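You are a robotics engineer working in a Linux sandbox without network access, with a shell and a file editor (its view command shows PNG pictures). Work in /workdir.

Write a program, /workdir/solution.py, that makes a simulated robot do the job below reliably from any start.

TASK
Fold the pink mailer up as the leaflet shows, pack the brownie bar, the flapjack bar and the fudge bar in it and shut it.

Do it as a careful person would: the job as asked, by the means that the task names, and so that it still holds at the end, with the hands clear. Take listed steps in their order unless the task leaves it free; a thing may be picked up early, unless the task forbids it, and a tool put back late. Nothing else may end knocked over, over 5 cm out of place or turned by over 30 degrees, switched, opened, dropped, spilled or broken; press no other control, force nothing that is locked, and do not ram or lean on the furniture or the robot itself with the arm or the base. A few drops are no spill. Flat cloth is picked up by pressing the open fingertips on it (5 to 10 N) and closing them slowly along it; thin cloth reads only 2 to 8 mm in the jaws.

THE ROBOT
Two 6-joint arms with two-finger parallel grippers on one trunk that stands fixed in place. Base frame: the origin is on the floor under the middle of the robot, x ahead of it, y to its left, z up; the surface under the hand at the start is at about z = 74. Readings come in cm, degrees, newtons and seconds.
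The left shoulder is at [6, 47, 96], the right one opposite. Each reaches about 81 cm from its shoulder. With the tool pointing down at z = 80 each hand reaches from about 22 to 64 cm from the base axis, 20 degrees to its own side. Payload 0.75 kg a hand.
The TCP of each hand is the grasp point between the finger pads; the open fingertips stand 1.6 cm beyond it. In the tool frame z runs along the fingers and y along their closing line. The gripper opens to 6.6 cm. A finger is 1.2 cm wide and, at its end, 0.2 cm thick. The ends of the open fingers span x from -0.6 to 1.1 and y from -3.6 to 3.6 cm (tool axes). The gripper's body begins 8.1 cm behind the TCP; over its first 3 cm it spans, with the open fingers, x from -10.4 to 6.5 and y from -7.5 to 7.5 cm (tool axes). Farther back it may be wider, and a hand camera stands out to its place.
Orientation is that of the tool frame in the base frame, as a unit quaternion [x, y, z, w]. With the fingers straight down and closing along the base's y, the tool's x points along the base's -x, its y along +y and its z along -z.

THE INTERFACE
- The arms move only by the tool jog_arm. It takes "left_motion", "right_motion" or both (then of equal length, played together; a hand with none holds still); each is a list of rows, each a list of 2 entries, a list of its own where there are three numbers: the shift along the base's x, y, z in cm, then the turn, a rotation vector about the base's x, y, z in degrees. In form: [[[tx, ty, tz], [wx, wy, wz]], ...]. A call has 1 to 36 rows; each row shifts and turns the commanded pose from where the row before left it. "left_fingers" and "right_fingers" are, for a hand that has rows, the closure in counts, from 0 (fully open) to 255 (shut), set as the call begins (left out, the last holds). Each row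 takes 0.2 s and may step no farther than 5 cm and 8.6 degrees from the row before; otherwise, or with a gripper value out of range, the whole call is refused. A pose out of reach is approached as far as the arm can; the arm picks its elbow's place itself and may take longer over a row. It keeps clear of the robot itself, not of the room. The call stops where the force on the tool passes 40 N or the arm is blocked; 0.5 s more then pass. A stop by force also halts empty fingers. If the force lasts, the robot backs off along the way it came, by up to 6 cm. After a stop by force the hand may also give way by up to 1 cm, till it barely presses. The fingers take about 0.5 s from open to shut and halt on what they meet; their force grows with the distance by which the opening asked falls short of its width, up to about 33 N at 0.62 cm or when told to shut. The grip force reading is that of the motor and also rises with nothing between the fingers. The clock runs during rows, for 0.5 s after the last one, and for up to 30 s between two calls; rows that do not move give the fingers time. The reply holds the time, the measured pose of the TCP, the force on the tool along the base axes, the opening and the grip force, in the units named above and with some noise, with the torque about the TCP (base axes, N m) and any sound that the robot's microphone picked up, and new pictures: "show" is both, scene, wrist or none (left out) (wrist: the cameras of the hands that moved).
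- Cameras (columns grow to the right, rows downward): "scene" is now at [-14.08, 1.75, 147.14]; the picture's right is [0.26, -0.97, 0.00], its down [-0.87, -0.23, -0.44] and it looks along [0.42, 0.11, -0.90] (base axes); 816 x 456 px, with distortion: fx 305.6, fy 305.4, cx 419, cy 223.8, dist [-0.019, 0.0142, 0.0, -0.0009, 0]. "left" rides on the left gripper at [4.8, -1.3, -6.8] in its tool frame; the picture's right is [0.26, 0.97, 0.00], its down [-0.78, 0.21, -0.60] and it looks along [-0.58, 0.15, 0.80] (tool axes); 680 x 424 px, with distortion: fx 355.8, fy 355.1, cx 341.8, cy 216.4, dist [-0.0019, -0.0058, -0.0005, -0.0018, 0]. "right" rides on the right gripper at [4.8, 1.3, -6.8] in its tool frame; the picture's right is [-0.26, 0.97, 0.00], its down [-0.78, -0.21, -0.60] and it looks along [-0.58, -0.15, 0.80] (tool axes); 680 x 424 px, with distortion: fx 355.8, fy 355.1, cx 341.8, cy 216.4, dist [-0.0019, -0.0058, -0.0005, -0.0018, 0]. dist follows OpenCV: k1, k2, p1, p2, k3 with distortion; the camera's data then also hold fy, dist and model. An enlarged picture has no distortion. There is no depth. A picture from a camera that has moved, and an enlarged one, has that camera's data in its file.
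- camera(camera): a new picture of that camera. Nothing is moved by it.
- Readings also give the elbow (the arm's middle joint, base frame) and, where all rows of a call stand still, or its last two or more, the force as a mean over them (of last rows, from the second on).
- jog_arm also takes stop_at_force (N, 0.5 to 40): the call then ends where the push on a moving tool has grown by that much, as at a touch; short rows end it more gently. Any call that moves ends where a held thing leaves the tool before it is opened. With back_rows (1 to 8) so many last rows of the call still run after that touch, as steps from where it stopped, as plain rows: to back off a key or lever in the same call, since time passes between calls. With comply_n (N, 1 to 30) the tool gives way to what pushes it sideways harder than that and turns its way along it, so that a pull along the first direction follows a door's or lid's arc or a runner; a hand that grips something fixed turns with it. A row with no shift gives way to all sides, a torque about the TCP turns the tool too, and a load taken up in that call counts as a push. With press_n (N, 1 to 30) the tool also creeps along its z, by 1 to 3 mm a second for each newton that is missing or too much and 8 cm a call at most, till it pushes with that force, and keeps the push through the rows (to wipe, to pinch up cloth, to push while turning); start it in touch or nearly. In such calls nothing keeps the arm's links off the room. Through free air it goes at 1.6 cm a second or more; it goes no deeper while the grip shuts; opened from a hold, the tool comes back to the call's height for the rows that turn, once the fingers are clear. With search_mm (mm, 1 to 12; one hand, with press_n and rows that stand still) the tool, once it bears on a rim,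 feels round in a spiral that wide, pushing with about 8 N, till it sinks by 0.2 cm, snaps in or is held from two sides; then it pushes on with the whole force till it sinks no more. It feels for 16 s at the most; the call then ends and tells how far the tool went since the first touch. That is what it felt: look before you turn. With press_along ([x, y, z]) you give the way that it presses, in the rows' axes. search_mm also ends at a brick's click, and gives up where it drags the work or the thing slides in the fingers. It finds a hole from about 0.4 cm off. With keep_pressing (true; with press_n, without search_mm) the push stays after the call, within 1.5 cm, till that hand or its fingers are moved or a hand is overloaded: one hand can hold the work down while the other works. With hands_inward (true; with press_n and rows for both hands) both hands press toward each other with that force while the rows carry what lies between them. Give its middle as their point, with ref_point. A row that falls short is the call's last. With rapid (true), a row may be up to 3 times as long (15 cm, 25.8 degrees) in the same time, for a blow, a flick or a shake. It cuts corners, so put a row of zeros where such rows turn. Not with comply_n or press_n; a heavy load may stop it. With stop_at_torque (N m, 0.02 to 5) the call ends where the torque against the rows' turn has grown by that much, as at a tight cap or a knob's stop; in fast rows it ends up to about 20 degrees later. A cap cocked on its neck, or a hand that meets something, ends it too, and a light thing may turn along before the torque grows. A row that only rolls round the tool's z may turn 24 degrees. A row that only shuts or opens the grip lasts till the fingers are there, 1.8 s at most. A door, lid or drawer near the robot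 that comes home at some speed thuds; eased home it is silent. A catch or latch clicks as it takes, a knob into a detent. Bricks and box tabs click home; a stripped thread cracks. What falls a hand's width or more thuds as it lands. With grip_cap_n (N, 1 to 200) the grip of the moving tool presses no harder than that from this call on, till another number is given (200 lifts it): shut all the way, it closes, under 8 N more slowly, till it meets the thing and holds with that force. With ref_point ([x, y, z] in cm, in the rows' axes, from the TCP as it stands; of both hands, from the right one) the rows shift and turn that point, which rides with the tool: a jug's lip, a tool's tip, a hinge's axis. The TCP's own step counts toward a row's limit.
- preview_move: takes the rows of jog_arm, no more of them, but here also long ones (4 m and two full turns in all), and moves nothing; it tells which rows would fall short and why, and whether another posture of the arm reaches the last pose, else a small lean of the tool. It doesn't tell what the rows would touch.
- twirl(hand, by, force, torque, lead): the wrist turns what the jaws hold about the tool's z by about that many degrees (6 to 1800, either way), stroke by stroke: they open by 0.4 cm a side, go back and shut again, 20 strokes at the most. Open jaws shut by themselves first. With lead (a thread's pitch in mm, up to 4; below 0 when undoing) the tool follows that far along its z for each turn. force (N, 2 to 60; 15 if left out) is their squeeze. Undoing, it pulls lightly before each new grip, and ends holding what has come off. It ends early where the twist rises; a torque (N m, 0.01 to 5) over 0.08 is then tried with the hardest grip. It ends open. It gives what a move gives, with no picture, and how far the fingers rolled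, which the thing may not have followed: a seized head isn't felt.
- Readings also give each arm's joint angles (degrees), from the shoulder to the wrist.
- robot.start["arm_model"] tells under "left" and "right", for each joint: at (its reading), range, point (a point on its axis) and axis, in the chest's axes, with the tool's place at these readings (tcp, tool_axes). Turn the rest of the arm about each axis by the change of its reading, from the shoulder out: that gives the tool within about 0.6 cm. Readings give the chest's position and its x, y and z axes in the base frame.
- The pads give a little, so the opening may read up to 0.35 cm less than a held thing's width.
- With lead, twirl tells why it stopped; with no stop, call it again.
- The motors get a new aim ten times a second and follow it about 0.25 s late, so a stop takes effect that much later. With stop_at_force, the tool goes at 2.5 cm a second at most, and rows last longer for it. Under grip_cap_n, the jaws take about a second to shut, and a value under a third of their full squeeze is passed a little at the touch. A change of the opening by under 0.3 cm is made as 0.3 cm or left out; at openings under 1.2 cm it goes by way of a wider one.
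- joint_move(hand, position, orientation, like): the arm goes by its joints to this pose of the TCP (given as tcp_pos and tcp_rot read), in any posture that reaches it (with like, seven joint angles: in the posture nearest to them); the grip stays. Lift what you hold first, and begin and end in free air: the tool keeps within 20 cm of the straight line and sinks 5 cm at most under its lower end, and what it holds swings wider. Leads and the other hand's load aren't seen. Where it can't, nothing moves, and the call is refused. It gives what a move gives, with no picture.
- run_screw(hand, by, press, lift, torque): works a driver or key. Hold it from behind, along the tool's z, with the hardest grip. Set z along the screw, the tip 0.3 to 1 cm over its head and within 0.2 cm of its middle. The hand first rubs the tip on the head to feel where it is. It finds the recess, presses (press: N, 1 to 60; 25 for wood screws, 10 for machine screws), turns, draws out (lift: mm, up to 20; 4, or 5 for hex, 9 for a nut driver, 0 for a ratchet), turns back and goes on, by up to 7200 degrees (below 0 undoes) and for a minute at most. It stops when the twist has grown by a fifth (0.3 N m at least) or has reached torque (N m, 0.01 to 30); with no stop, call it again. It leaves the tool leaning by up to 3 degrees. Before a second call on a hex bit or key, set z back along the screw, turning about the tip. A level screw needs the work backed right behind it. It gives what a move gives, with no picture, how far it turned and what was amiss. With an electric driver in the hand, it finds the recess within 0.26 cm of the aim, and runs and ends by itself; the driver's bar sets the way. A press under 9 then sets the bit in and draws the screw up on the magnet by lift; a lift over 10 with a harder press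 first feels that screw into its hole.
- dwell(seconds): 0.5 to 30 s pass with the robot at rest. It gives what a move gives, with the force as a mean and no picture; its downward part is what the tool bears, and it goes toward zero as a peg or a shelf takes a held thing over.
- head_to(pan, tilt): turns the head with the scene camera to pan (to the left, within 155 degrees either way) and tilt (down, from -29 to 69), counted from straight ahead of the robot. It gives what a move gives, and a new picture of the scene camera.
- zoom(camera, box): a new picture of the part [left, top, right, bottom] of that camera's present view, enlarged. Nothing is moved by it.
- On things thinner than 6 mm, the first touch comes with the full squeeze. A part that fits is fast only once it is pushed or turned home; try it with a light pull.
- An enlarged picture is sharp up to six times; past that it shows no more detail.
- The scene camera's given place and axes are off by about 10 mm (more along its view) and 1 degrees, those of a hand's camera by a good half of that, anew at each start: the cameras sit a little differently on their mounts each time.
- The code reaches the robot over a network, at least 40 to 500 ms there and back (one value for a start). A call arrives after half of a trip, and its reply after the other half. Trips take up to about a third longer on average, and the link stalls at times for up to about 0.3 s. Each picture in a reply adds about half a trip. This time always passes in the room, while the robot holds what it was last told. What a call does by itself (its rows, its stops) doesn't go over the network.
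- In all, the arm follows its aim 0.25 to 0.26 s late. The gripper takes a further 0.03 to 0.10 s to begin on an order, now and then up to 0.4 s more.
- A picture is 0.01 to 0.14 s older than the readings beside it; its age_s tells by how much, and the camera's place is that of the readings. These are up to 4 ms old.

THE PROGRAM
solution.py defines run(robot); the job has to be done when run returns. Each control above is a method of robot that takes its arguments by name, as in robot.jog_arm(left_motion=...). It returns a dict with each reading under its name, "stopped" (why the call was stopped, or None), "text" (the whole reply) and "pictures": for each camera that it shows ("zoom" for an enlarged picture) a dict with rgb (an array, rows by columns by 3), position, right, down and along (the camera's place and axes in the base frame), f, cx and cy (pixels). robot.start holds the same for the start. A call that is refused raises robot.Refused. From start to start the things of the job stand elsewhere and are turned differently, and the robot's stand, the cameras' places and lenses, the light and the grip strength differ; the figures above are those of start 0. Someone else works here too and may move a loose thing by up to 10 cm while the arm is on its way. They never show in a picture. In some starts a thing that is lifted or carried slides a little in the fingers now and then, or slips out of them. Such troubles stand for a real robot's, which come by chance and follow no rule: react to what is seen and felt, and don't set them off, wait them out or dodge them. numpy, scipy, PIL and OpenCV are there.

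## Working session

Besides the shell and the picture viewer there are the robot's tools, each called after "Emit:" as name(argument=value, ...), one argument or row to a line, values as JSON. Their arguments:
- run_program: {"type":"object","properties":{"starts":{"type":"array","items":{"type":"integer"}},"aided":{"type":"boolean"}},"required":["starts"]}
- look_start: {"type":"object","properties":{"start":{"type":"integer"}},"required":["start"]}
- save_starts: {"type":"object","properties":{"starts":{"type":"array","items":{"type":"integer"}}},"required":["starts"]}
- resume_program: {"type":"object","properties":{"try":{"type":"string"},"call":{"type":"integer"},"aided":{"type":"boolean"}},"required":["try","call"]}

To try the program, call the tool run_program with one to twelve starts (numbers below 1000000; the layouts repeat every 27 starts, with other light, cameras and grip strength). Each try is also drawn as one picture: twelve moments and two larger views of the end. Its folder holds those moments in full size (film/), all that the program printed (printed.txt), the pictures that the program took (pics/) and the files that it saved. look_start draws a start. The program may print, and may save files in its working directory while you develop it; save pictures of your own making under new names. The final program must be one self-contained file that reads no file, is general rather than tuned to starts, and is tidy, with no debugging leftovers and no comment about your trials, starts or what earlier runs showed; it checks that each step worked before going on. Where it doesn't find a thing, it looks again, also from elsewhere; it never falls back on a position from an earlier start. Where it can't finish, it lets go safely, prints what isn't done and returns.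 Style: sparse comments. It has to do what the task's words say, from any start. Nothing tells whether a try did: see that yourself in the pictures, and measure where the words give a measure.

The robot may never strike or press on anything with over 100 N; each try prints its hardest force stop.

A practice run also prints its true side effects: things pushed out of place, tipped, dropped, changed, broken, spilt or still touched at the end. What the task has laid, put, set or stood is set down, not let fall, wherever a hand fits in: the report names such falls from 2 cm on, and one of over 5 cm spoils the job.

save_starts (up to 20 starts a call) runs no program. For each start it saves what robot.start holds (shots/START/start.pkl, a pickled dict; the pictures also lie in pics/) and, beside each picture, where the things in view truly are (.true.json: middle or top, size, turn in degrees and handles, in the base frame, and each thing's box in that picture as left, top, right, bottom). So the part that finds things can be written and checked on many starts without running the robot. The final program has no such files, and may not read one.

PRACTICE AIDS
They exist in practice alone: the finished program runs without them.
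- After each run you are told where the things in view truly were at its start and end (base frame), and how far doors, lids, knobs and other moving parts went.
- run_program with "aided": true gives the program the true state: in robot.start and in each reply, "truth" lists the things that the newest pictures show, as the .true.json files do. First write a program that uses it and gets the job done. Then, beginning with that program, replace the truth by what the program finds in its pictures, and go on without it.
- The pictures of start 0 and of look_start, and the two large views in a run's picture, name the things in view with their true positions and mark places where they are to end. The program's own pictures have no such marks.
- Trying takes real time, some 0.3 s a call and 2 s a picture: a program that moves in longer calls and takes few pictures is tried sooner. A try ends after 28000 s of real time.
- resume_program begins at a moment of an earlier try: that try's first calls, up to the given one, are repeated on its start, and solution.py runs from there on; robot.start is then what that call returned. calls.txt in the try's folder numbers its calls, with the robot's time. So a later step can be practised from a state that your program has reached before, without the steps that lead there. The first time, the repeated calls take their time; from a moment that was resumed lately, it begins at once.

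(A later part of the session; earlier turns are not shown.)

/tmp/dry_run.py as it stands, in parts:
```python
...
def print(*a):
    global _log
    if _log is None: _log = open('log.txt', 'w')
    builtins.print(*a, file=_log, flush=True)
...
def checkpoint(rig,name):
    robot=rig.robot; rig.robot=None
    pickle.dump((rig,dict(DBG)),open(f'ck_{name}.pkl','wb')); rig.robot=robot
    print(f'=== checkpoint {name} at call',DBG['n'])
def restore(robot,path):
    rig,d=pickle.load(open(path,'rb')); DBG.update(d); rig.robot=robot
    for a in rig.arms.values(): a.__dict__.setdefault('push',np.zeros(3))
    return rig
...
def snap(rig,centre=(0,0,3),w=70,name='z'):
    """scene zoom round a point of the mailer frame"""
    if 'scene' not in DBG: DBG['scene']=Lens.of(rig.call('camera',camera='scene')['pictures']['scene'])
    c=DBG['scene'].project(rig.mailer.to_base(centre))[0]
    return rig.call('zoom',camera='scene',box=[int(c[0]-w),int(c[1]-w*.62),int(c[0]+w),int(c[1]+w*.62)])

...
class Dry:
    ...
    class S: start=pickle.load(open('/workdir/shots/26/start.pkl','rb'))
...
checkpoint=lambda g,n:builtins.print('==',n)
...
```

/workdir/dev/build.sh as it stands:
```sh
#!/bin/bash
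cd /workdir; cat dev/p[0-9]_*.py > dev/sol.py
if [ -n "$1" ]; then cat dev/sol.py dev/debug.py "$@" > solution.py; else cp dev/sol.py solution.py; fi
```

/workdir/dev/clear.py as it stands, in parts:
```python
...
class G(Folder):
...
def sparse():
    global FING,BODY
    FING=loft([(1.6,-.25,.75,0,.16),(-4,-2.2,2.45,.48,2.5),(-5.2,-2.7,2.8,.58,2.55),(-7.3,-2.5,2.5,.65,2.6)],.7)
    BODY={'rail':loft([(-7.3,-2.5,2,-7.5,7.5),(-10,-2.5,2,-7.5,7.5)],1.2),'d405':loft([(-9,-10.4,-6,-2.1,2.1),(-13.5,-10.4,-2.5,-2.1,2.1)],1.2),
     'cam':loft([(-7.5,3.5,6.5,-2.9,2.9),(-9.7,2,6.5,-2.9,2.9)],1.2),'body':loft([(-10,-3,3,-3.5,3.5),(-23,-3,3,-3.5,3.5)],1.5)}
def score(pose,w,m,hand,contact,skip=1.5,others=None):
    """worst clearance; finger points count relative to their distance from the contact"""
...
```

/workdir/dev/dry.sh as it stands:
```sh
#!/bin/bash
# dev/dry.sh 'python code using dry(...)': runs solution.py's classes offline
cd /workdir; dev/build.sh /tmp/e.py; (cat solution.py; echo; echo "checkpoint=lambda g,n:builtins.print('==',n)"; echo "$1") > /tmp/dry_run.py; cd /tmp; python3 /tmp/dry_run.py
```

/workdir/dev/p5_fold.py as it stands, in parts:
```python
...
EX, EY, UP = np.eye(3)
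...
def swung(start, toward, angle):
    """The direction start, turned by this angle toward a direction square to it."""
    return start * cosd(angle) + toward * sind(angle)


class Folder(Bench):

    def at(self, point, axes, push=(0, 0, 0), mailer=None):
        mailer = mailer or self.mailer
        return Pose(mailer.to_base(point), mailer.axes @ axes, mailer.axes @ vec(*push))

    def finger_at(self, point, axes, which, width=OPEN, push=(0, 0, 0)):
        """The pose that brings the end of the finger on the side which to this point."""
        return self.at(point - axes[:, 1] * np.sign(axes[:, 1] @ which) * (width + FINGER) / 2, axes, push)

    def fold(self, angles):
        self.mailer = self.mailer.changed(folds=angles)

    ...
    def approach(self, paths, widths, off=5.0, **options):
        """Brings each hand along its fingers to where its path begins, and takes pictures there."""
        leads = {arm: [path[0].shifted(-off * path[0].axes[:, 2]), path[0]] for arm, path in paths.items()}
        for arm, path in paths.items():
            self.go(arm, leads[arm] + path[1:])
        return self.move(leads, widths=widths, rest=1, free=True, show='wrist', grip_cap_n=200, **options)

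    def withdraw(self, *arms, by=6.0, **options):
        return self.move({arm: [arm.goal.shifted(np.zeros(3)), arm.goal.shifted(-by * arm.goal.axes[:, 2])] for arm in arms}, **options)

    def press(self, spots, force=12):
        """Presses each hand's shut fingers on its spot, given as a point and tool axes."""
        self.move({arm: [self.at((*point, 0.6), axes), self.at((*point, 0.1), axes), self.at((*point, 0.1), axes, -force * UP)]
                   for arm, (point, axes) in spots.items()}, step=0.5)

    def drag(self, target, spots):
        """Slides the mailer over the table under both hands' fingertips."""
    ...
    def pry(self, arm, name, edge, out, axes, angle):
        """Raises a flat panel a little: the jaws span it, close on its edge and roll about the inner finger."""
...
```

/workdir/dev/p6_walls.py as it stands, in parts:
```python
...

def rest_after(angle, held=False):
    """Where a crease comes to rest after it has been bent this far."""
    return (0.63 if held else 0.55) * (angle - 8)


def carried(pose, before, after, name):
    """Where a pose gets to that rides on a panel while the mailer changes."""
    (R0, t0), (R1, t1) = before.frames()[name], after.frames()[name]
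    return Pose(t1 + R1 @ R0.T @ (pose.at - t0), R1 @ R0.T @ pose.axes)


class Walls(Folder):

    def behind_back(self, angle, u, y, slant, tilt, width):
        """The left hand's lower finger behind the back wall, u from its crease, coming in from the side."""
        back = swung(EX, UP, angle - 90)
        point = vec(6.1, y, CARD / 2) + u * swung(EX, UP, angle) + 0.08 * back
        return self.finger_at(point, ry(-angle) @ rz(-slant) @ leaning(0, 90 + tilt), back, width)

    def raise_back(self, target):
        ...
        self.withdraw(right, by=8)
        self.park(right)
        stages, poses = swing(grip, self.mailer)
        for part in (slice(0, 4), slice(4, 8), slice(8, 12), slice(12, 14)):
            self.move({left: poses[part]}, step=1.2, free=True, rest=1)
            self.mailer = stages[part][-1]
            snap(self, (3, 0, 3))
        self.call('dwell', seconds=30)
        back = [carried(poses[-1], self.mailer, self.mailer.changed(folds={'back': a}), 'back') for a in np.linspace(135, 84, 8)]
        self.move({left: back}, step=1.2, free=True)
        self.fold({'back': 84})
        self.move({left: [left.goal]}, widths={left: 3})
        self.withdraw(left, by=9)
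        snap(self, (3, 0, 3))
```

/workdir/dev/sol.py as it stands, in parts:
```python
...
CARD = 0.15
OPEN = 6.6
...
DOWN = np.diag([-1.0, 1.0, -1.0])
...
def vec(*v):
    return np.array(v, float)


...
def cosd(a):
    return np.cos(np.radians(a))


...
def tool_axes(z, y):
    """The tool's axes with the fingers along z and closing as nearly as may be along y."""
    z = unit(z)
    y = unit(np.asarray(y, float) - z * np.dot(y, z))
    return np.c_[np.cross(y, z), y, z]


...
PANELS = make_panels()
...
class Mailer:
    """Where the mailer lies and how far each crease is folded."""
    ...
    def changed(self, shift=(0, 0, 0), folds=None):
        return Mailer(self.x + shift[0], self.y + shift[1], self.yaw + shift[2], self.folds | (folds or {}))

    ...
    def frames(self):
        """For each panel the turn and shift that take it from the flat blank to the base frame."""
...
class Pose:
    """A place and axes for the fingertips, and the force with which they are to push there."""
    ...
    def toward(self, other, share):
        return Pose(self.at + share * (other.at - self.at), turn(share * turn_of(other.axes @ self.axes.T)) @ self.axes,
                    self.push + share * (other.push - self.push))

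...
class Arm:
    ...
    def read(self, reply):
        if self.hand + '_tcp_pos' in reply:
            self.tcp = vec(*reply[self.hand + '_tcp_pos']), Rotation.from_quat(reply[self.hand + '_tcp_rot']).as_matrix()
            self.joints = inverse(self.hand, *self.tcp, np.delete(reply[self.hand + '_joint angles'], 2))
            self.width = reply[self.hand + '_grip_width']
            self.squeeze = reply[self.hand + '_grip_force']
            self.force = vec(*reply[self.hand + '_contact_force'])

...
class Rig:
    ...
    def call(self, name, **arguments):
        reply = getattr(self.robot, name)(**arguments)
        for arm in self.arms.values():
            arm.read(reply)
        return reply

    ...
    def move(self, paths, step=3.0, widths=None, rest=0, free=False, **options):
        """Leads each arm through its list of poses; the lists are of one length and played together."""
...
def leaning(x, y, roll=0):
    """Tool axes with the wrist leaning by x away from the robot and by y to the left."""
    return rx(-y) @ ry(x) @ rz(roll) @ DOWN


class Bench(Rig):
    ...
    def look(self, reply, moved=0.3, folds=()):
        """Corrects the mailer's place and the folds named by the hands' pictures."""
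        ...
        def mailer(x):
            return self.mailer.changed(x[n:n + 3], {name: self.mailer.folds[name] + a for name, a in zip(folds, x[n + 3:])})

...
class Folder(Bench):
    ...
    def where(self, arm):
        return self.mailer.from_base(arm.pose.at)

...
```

```bash
cd /workdir; python3 - <<'E'
p='dev/p5_fold.py'; s=open(p).read()
s=s.replace('''    def fold(self, angles):''','''    def on_panel(self, name, point, axes, folds=None):
        """A pose that is given in the flat blank, carried along with a panel."""
        R, t = self.mailer.changed(folds=folds).frames()[name]
        return Pose(t + R @ vec(*point), R @ axes)

    def fold(self, angles):''')
s+='''
    def twist(self, arm, name, point, toward, facing, angle, seconds, holds):
        """Pinches a flap and turns it about its crease and back. The hand lies in the flap's plane, in the direction toward."""
        axes = tool_axes(-vec(*toward, 0), facing * UP)

        def pose(a, off=0.0):
            return self.on_panel(name, vec(*point, 0) - off * axes[:, 2], axes, {name: a})

        start = self.mailer.folds[name]
        paths = {arm: [pose(start, 5)] + [pose(a) for a in np.linspace(start, angle, 8)]}
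        reply = self.approach(paths | self.hovering(holds), {arm: 4} | dict.fromkeys(holds, 0), 3)
        self.look(reply, 0.6, [PANELS[name][0], name])
        start = self.mailer.folds[name]
        self.move({arm: [pose(start, 2), pose(start)]}, step=1.0, rest=1, free=True)
        self.press(holds)
        self.move({arm: [pose(start)]}, widths={arm: 0}, rest=2)
        self.move({arm: [pose(a) for a in np.linspace(start, angle, 14)]}, step=1.5)
        self.fold({name: angle})
        snap(self, (0, 0, 6))
        self.call('dwell', seconds=seconds)
        rest = rest_after(angle, seconds)
        self.move({arm: [pose(a) for a in np.linspace(angle, rest, 6)]}, step=1.5)
        self.fold({name: rest})
        self.move({arm: [pose(rest)]}, widths={arm: 2})
        self.withdraw(arm, *holds)
        snap(self, (0, 0, 6))
'''
s=s.replace('''    def press(self, spots''','''    def hovering(self, spots):
        return {arm: [self.at((*point, 2.5), axes)] for arm, (point, axes) in spots.items()}

    def press(self, spots''')
s=s.replace('''class Folder(Bench):''','''def rest_after(angle, seconds):
    """Where a crease comes to rest after it has been bent this far for this long."""
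    return (0.55 + 0.08 * min(seconds / 20, 1)) * (angle - 8)


class Folder(Bench):''')
open(p,'w').write(s)
p='dev/p6_walls.py'; s=open(p).read()
a=s.index("def rest_after"); b=s.index("def carried")
s=s[:a]+s[b:]
s+='''
    def raise_front(self):
        left, right = self.arms.values()
        self.pry(left, 'front', (-11.55, 0), -EX, leaning(0, 0, -90), 28)
        holds = {right: ((3.5, -8), leaning(0, -45))}

        def pose(angle, radius=5.0):
            point = vec(-6.1, 3, CARD / 2) + radius * swung(-EX, UP, angle) + 0.1 * swung(-EX, UP, angle - 90)
            return self.finger_at(point, leaning(-np.interp(angle, (10, 60), (30, 42)), 0, -90), -EX)

        def path():
            return [pose(20, 8), pose(3, 7), pose(3.5, 5.8), pose(12, 5.3)] + [pose(a) for a in np.linspace(25, 156, 12)]

        self.look(self.approach({left: path()} | self.hovering(holds), {left: OPEN, right: 0}), 0.6, ['front', 'back'])
        self.press(holds, 20)
        self.move({left: path()[1:8]}, step=0.8)
        snap(self, (0, 0, 3))
        self.move({left: path()[8:]}, step=0.8)
        self.fold({'front': 156})
        snap(self, (0, 0, 3))
        self.call('dwell', seconds=15)
        self.move({left: path()[:8:-1] + [pose(80, 6), pose(80, 10)]}, step=1.5)
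        self.fold({'front': 90})
        self.withdraw(left, right)
        snap(self, (0, 0, 3))

    def push_back_ear(self, arm, holder):
        s, name = arm.side, arm.hand + ' back ear'
        holds = {holder: ((0, -14 * s), leaning(0, -30 * s))}

        def pose(angle, radius=4.5, up=0.0):
            stages = (0, 40, 80, 120, 145, 165)
            axes = leaning(np.interp(angle, stages, (20, 10, 0, -10, -28, -33)), s * np.interp(angle, stages, (45, 46, 46, 42, 22, 8)),
                           s * np.interp(angle, stages, (150, 150, 160, 170, 180, 180)))
            point = self.on_panel(name, (7.2, s * (9.35 + radius), -0.3), DOWN, {name: angle}).at
            return Pose(point + up * UP, self.mailer.axes @ axes)

        def path():
            return [pose(-15, 7, 3), pose(-12)] + [pose(a) for a in np.linspace(0, 153, 14)]

        self.look(self.approach({arm: path()} | self.hovering(holds), {arm: 0, holder: 0}), 0.6, ['back', name])
        self.press(holds)
        self.move({arm: path()[1:9]}, step=0.8, free=True)
        self.move({arm: path()[9:]}, step=0.8, rest=1, free=True)
        self.fold({name: 153})
        snap(self, (3, 0, 3))
        self.call('dwell', seconds=20)
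        self.move({arm: path()[:8:-1] + [pose(75)]}, step=1.5)
        self.fold({name: 90})
        self.withdraw(arm, holder)
        snap(self, (3, 0, 3))

    def turn_front_ear(self, arm, holder):
        s = arm.side
        self.twist(arm, arm.hand + ' front ear', (-10.0, 13.6 * s), (-1, 0), -s, 152, 20, {holder: ((0, -14 * s), leaning(0, -30 * s))})
'''
s=s.replace("self.fold({'back': 84})","self.fold({'back': 80})").replace("np.linspace(135, 84, 8)","np.linspace(135, 82, 8)")
open(p,'w').write(s)
E
cat > /tmp/e.py <<'E'
def steps(g):
    L,R=g.arms.values()
    g.raise_front()
    checkpoint(g,'d')
    g.drag(Mailer(36,0,0),{L:((0,20),DOWN),R:((0,-20),DOWN)})
    checkpoint(g,'e')
    g.push_back_ear(L,R)
    g.push_back_ear(R,L)
    checkpoint(g,'f')
    g.turn_front_ear(L,R)
    g.turn_front_ear(R,L)
    checkpoint(g,'g')
def run(robot):
    g=restore(robot,'../036_start26/ck_c.pkl'); g.__class__=Walls; g.fold({'back':80})
    steps(g)
E
dev/dry.sh "g=dry(Walls,Mailer(40.5,4,0,{'back':82,'left wing':9})); steps(g)"
```

```text
   near l rows approach<raise_front B82 rail/plate=-0.4
   near l rows raise_front B82 rail/plate=-0.5
== d
   near l rows drag B82 d405/l.wing=0.3
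== e
   near l rows push_back_ear B82 cam/l.wing=0.3
   near l rows push_back_ear B82 cam/l.wing=0.0 SINGULAR
   near l rows push_back_ear B82 cam/l.wing=0.1 SINGULAR
   near l rows withdraw<push_back_ear B82 cam/l.wing=0.1
   near r rows push_back_ear B82 cam/r.wing=0.2
   near r rows push_back_ear B82  SINGULAR
   near r rows push_back_ear B82  SINGULAR
== f
   near l rows twist<turn_front_ear B82 d405/lid=0.0 d405/l.wing=0.0 d405/tuck=0.1
   near l rows twist<turn_front_ear B82 d405/tuck=0.0 d405/l.wing=0.0 d405/lid=0.0
   near l rows twist<turn_front_ear B82 d405/tuck=0.0 d405/l.wing=0.0 d405/lid=0.2
   near l rows withdraw<twist<turn_front_ear B82 d405/tuck=0.0 d405/l.wing=0.0 d405/lid=0.2
   near l jump park<go<approach B82 d405/tuck=0.2
   near r rows twist<turn_front_ear B82 d405/lid=0.0 d405/r.wing=0.0 d405/tuck=0.1
   near r rows twist<turn_front_ear B82 d405/tuck=0.0 d405/lid=0.0 d405/r.wing=0.3
   near r rows twist<turn_front_ear B82 d405/tuck=0.0 d405/lid=0.2 d405/r.wing=0.3
   near r rows withdraw<twist<turn_front_ear B82 d405/tuck=0.0 d405/lid=0.2 d405/r.wing=0.3
== g
```

```bash
cd /workdir; cat > /tmp/t.py <<'E'
import clear
from clear import *
sparse()
from scipy.ndimage import maximum_filter
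a_=np.arange(-40,41,10); b_=np.arange(0,51,10); r_=np.arange(90,271,20)
Es=(-5,20,50,80,105,125,142,156); S=[]
for e in Es:
    T=np.full((len(a_),len(b_),len(r_)),-9.)
    ms=[Mailer(41,y,0,{'back':B,'front':90,'left wing':10,'left back ear':max(e,0)}) for y,B in ((4,87),(-4,82))]
    for (i,a),(j,b),(k,r) in itertools.product(enumerate(a_),enumerate(b_),enumerate(r_)):
        A=leaning(a,b,r); v=9
        if A[2,2]>-cosd(52): continue
        for m in ms:
            P=G(m).on_panel('left back ear',(7.2,13.85,-0.3),np.eye(3),{'left back ear':e})
            if A[:,2]@P.axes[:,2]<0.15: v=-9; break
            v=min(v,score(Pose(P.at,A),0,m,'left',P.at))
            if v<-0.4: break
        T[i,j,k]=v
    S.append(T)
U=[np.minimum(T,0.8)-3*np.minimum(T,0.3)**2*(T<0) for T in S]; V=[U[-1]]
for T in U[-2::-1]: V.insert(0,T+maximum_filter(V[0],(3,5,3),mode='constant',cval=-999))
idx=np.unravel_index(V[0].argmax(),V[0].shape); I=np.indices(V[0].shape)
for e,T,W in zip(Es,S,V):
    d=np.abs(I-np.array(idx)[:,None,None,None]); ok=(d[0]<=1)&(d[1]<=2)&(d[2]<=1)
    idx=np.unravel_index(np.where(ok,W-0.05*d.sum(0),-1e9).argmax(),W.shape); print(e,a_[idx[0]],b_[idx[1]],r_[idx[2]],T[idx].round(2),'best',T.max().round(2))
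E
time dev/py /tmp/t.py
```

```text
-5 30 40 130 0.2 best 0.21
20 20 40 130 0.29 best 0.75
50 10 50 150 0.8 best 0.88
80 0 50 130 0.05 best 1.1
105 -10 40 110 0.8 best 1.2
125 -10 40 110 0.42 best 0.42
142 -20 20 130 -0.3 best 0.39
156 -30 10 150 0.17 best 0.61
real	0m9.197s
user	0m9.342s
sys	0m0.035s
```

```bash
cd /workdir; python3 - <<'E'
p='dev/p6_walls.py'; s=open(p).read()
a=s.index("            stages = (0, 40, 80"); b=s.index("            point = self.on_panel(name, (7.2")
s=s[:a]+"            axes = leaning(*between(EAR_LEANS, angle) * vec(1, s, s))\n"+s[b:]
s=s.replace("class Walls(Folder):",'''def between(table, key):
    """Reads off a table whose rows begin with their key."""
    table = np.array(table, float)
    return np.array([np.interp(key, table[:, 0], column) for column in table.T[1:]])


EAR_LEANS = ((-10, 25, 42, 135), (20, 15, 44, 140), (50, 3, 46, 150), (80, -9, 34, 160), (105, -11, 18, 165), (130, -18, 9, 165), (156, -27, 6, 165))


class Walls(Folder):''')
s=s.replace("(-1, 0), -s, 152","(-1, 0), s, 152").replace("np.interp(angle, (10, 60), (30, 42))","np.interp(angle, (20, 70), (25, 42))").replace("pose(20, 8), pose(3, 7)","pose(18, 7.3), pose(3, 7)")
open(p,'w').write(s)
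E
cat > /tmp/e.py <<'E'
def steps(g):
    L,R=g.arms.values()
    g.raise_front()
    checkpoint(g,'d')
    g.push_back_ear(L,R)
    g.push_back_ear(R,L)
    checkpoint(g,'e')
    g.turn_front_ear(L,R)
    g.turn_front_ear(R,L)
    checkpoint(g,'f')
    g.drag(Mailer(36,0,0),{L:((-2,20),DOWN),R:((-2,-20),DOWN)})
    checkpoint(g,'g')
def run(robot):
    g=restore(robot,'../036_start26/ck_c.pkl'); g.__class__=Walls; g.fold({'back':80})
    steps(g)
E
dev/dry.sh "g=dry(Walls,Mailer(40.5,4,0,{'back':82,'left wing':9})); steps(g)"
```

```text
   near l rows raise_front B82 rail/plate=0.5
== d
   near l rows push_back_ear B82 cam/l.wing=0.2
   near l rows push_back_ear B82 cam/l.wing=0.1 LIMIT [-214.  -29.  -54.] [-108.  -21.   65.]
   near l rows push_back_ear B82 cam/l.wing=0.3 LIMIT [-214.  -29.  -54.] [-107.  -21.   65.]
   near l rows withdraw<push_back_ear B82 cam/l.wing=0.4
   near r rows push_back_ear B82  LIMIT [-208.  -41.  -35.] [-117.  -21.   62.]
   near r rows push_back_ear B82  LIMIT [-208.  -41.  -36.] [-116.  -21.   62.]
== e
   near l jump go<approach<twist B82  LIMIT [-180.  -60.  -14.] [ 48.  38. 136.]
   near l jump go<approach<twist B82  LIMIT [-180.  -60.  136.] [-180.  -60.  136.]
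   near l rows approach<twist<turn_front_ear B82  LIMIT [-180.  -60.  136.] [-180.  -55.  136.]
   near l rows twist<turn_front_ear B82  LIMIT [-180.  -53.  136.] [-180.  -47.  136.]
   near l rows twist<turn_front_ear B82  LIMIT [-180.  -47.  136.] [-180.  -47.  136.]
   near l rows twist<turn_front_ear B82  LIMIT [-180.  -56.  -11.] [-180.  -47.  136.]
   near l rows twist<turn_front_ear B82  LIMIT [-180.  -56.  -11.] [-180.  -55.   45.]
   near l rows twist<turn_front_ear B82  LIMIT [-180.  -55.   45.] [-180.  -55.   45.]
   near l rows withdraw<twist<turn_front_ear B82  LIMIT [-180.  -63.   45.] [-180.  -55.   45.]
   near r jump go<approach<twist B82  LIMIT [-180.  -67.   -0.] [ 44.  37. 143.]
   near r jump go<approach<twist B82  LIMIT [-180.  -67.  143.] [-180.  -67.  143.]
   near l jump park<go<approach B82  LIMIT [-180.  -63.   45.] [-180.  -63.   45.]
   near l jump go<approach<twist B82  LIMIT [-180.  -63.  -12.] [48. 38. 45.]
   near r rows approach<twist<turn_front_ear B82  LIMIT [-180.  -67.  143.] [-180.  -62.  143.]
   near r rows twist<turn_front_ear B82  LIMIT [-180.  -61.  143.] [-180.  -55.  143.]
   near r rows twist<turn_front_ear B82  LIMIT [-180.  -55.  143.] [-180.  -55.  143.]
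   near r rows twist<turn_front_ear B82  LIMIT [-180.  -68.   -6.] [-180.  -55.  143.]
   near r rows twist<turn_front_ear B82  LIMIT [-180.  -68.   -6.] [-180.  -64.   51.]
   near r rows twist<turn_front_ear B82  LIMIT [-180.  -64.   51.] [-180.  -64.   51.]
   near r rows withdraw<twist<turn_front_ear B82  LIMIT [-180.  -72.   51.] [-180.  -64.   51.]
== f
   near r jump park<go<approach B82  LIMIT [-180.  -72.   51.] [-180.  -72.   51.]
   near r jump go<approach<drag B82  LIMIT [-180.  -72.   43.] [ 0. 63. 51.]
== g
```

```bash
cd /workdir; ls dev; wc -l dev/p*_*.py
```

```text
build.sh
clear.py
debug.py
dry.sh
kin.py
lg.sh
lib0.py
p1_geom.py
p2_vision.py
p3_motion.py
p4_survey.py
p5_fold.py
p6_walls.py
py
sheet.py
sol.py
  218 dev/p1_geom.py
  194 dev/p2_vision.py
  194 dev/p3_motion.py
  100 dev/p4_survey.py
  141 dev/p5_fold.py
  126 dev/p6_walls.py
  973 total
```

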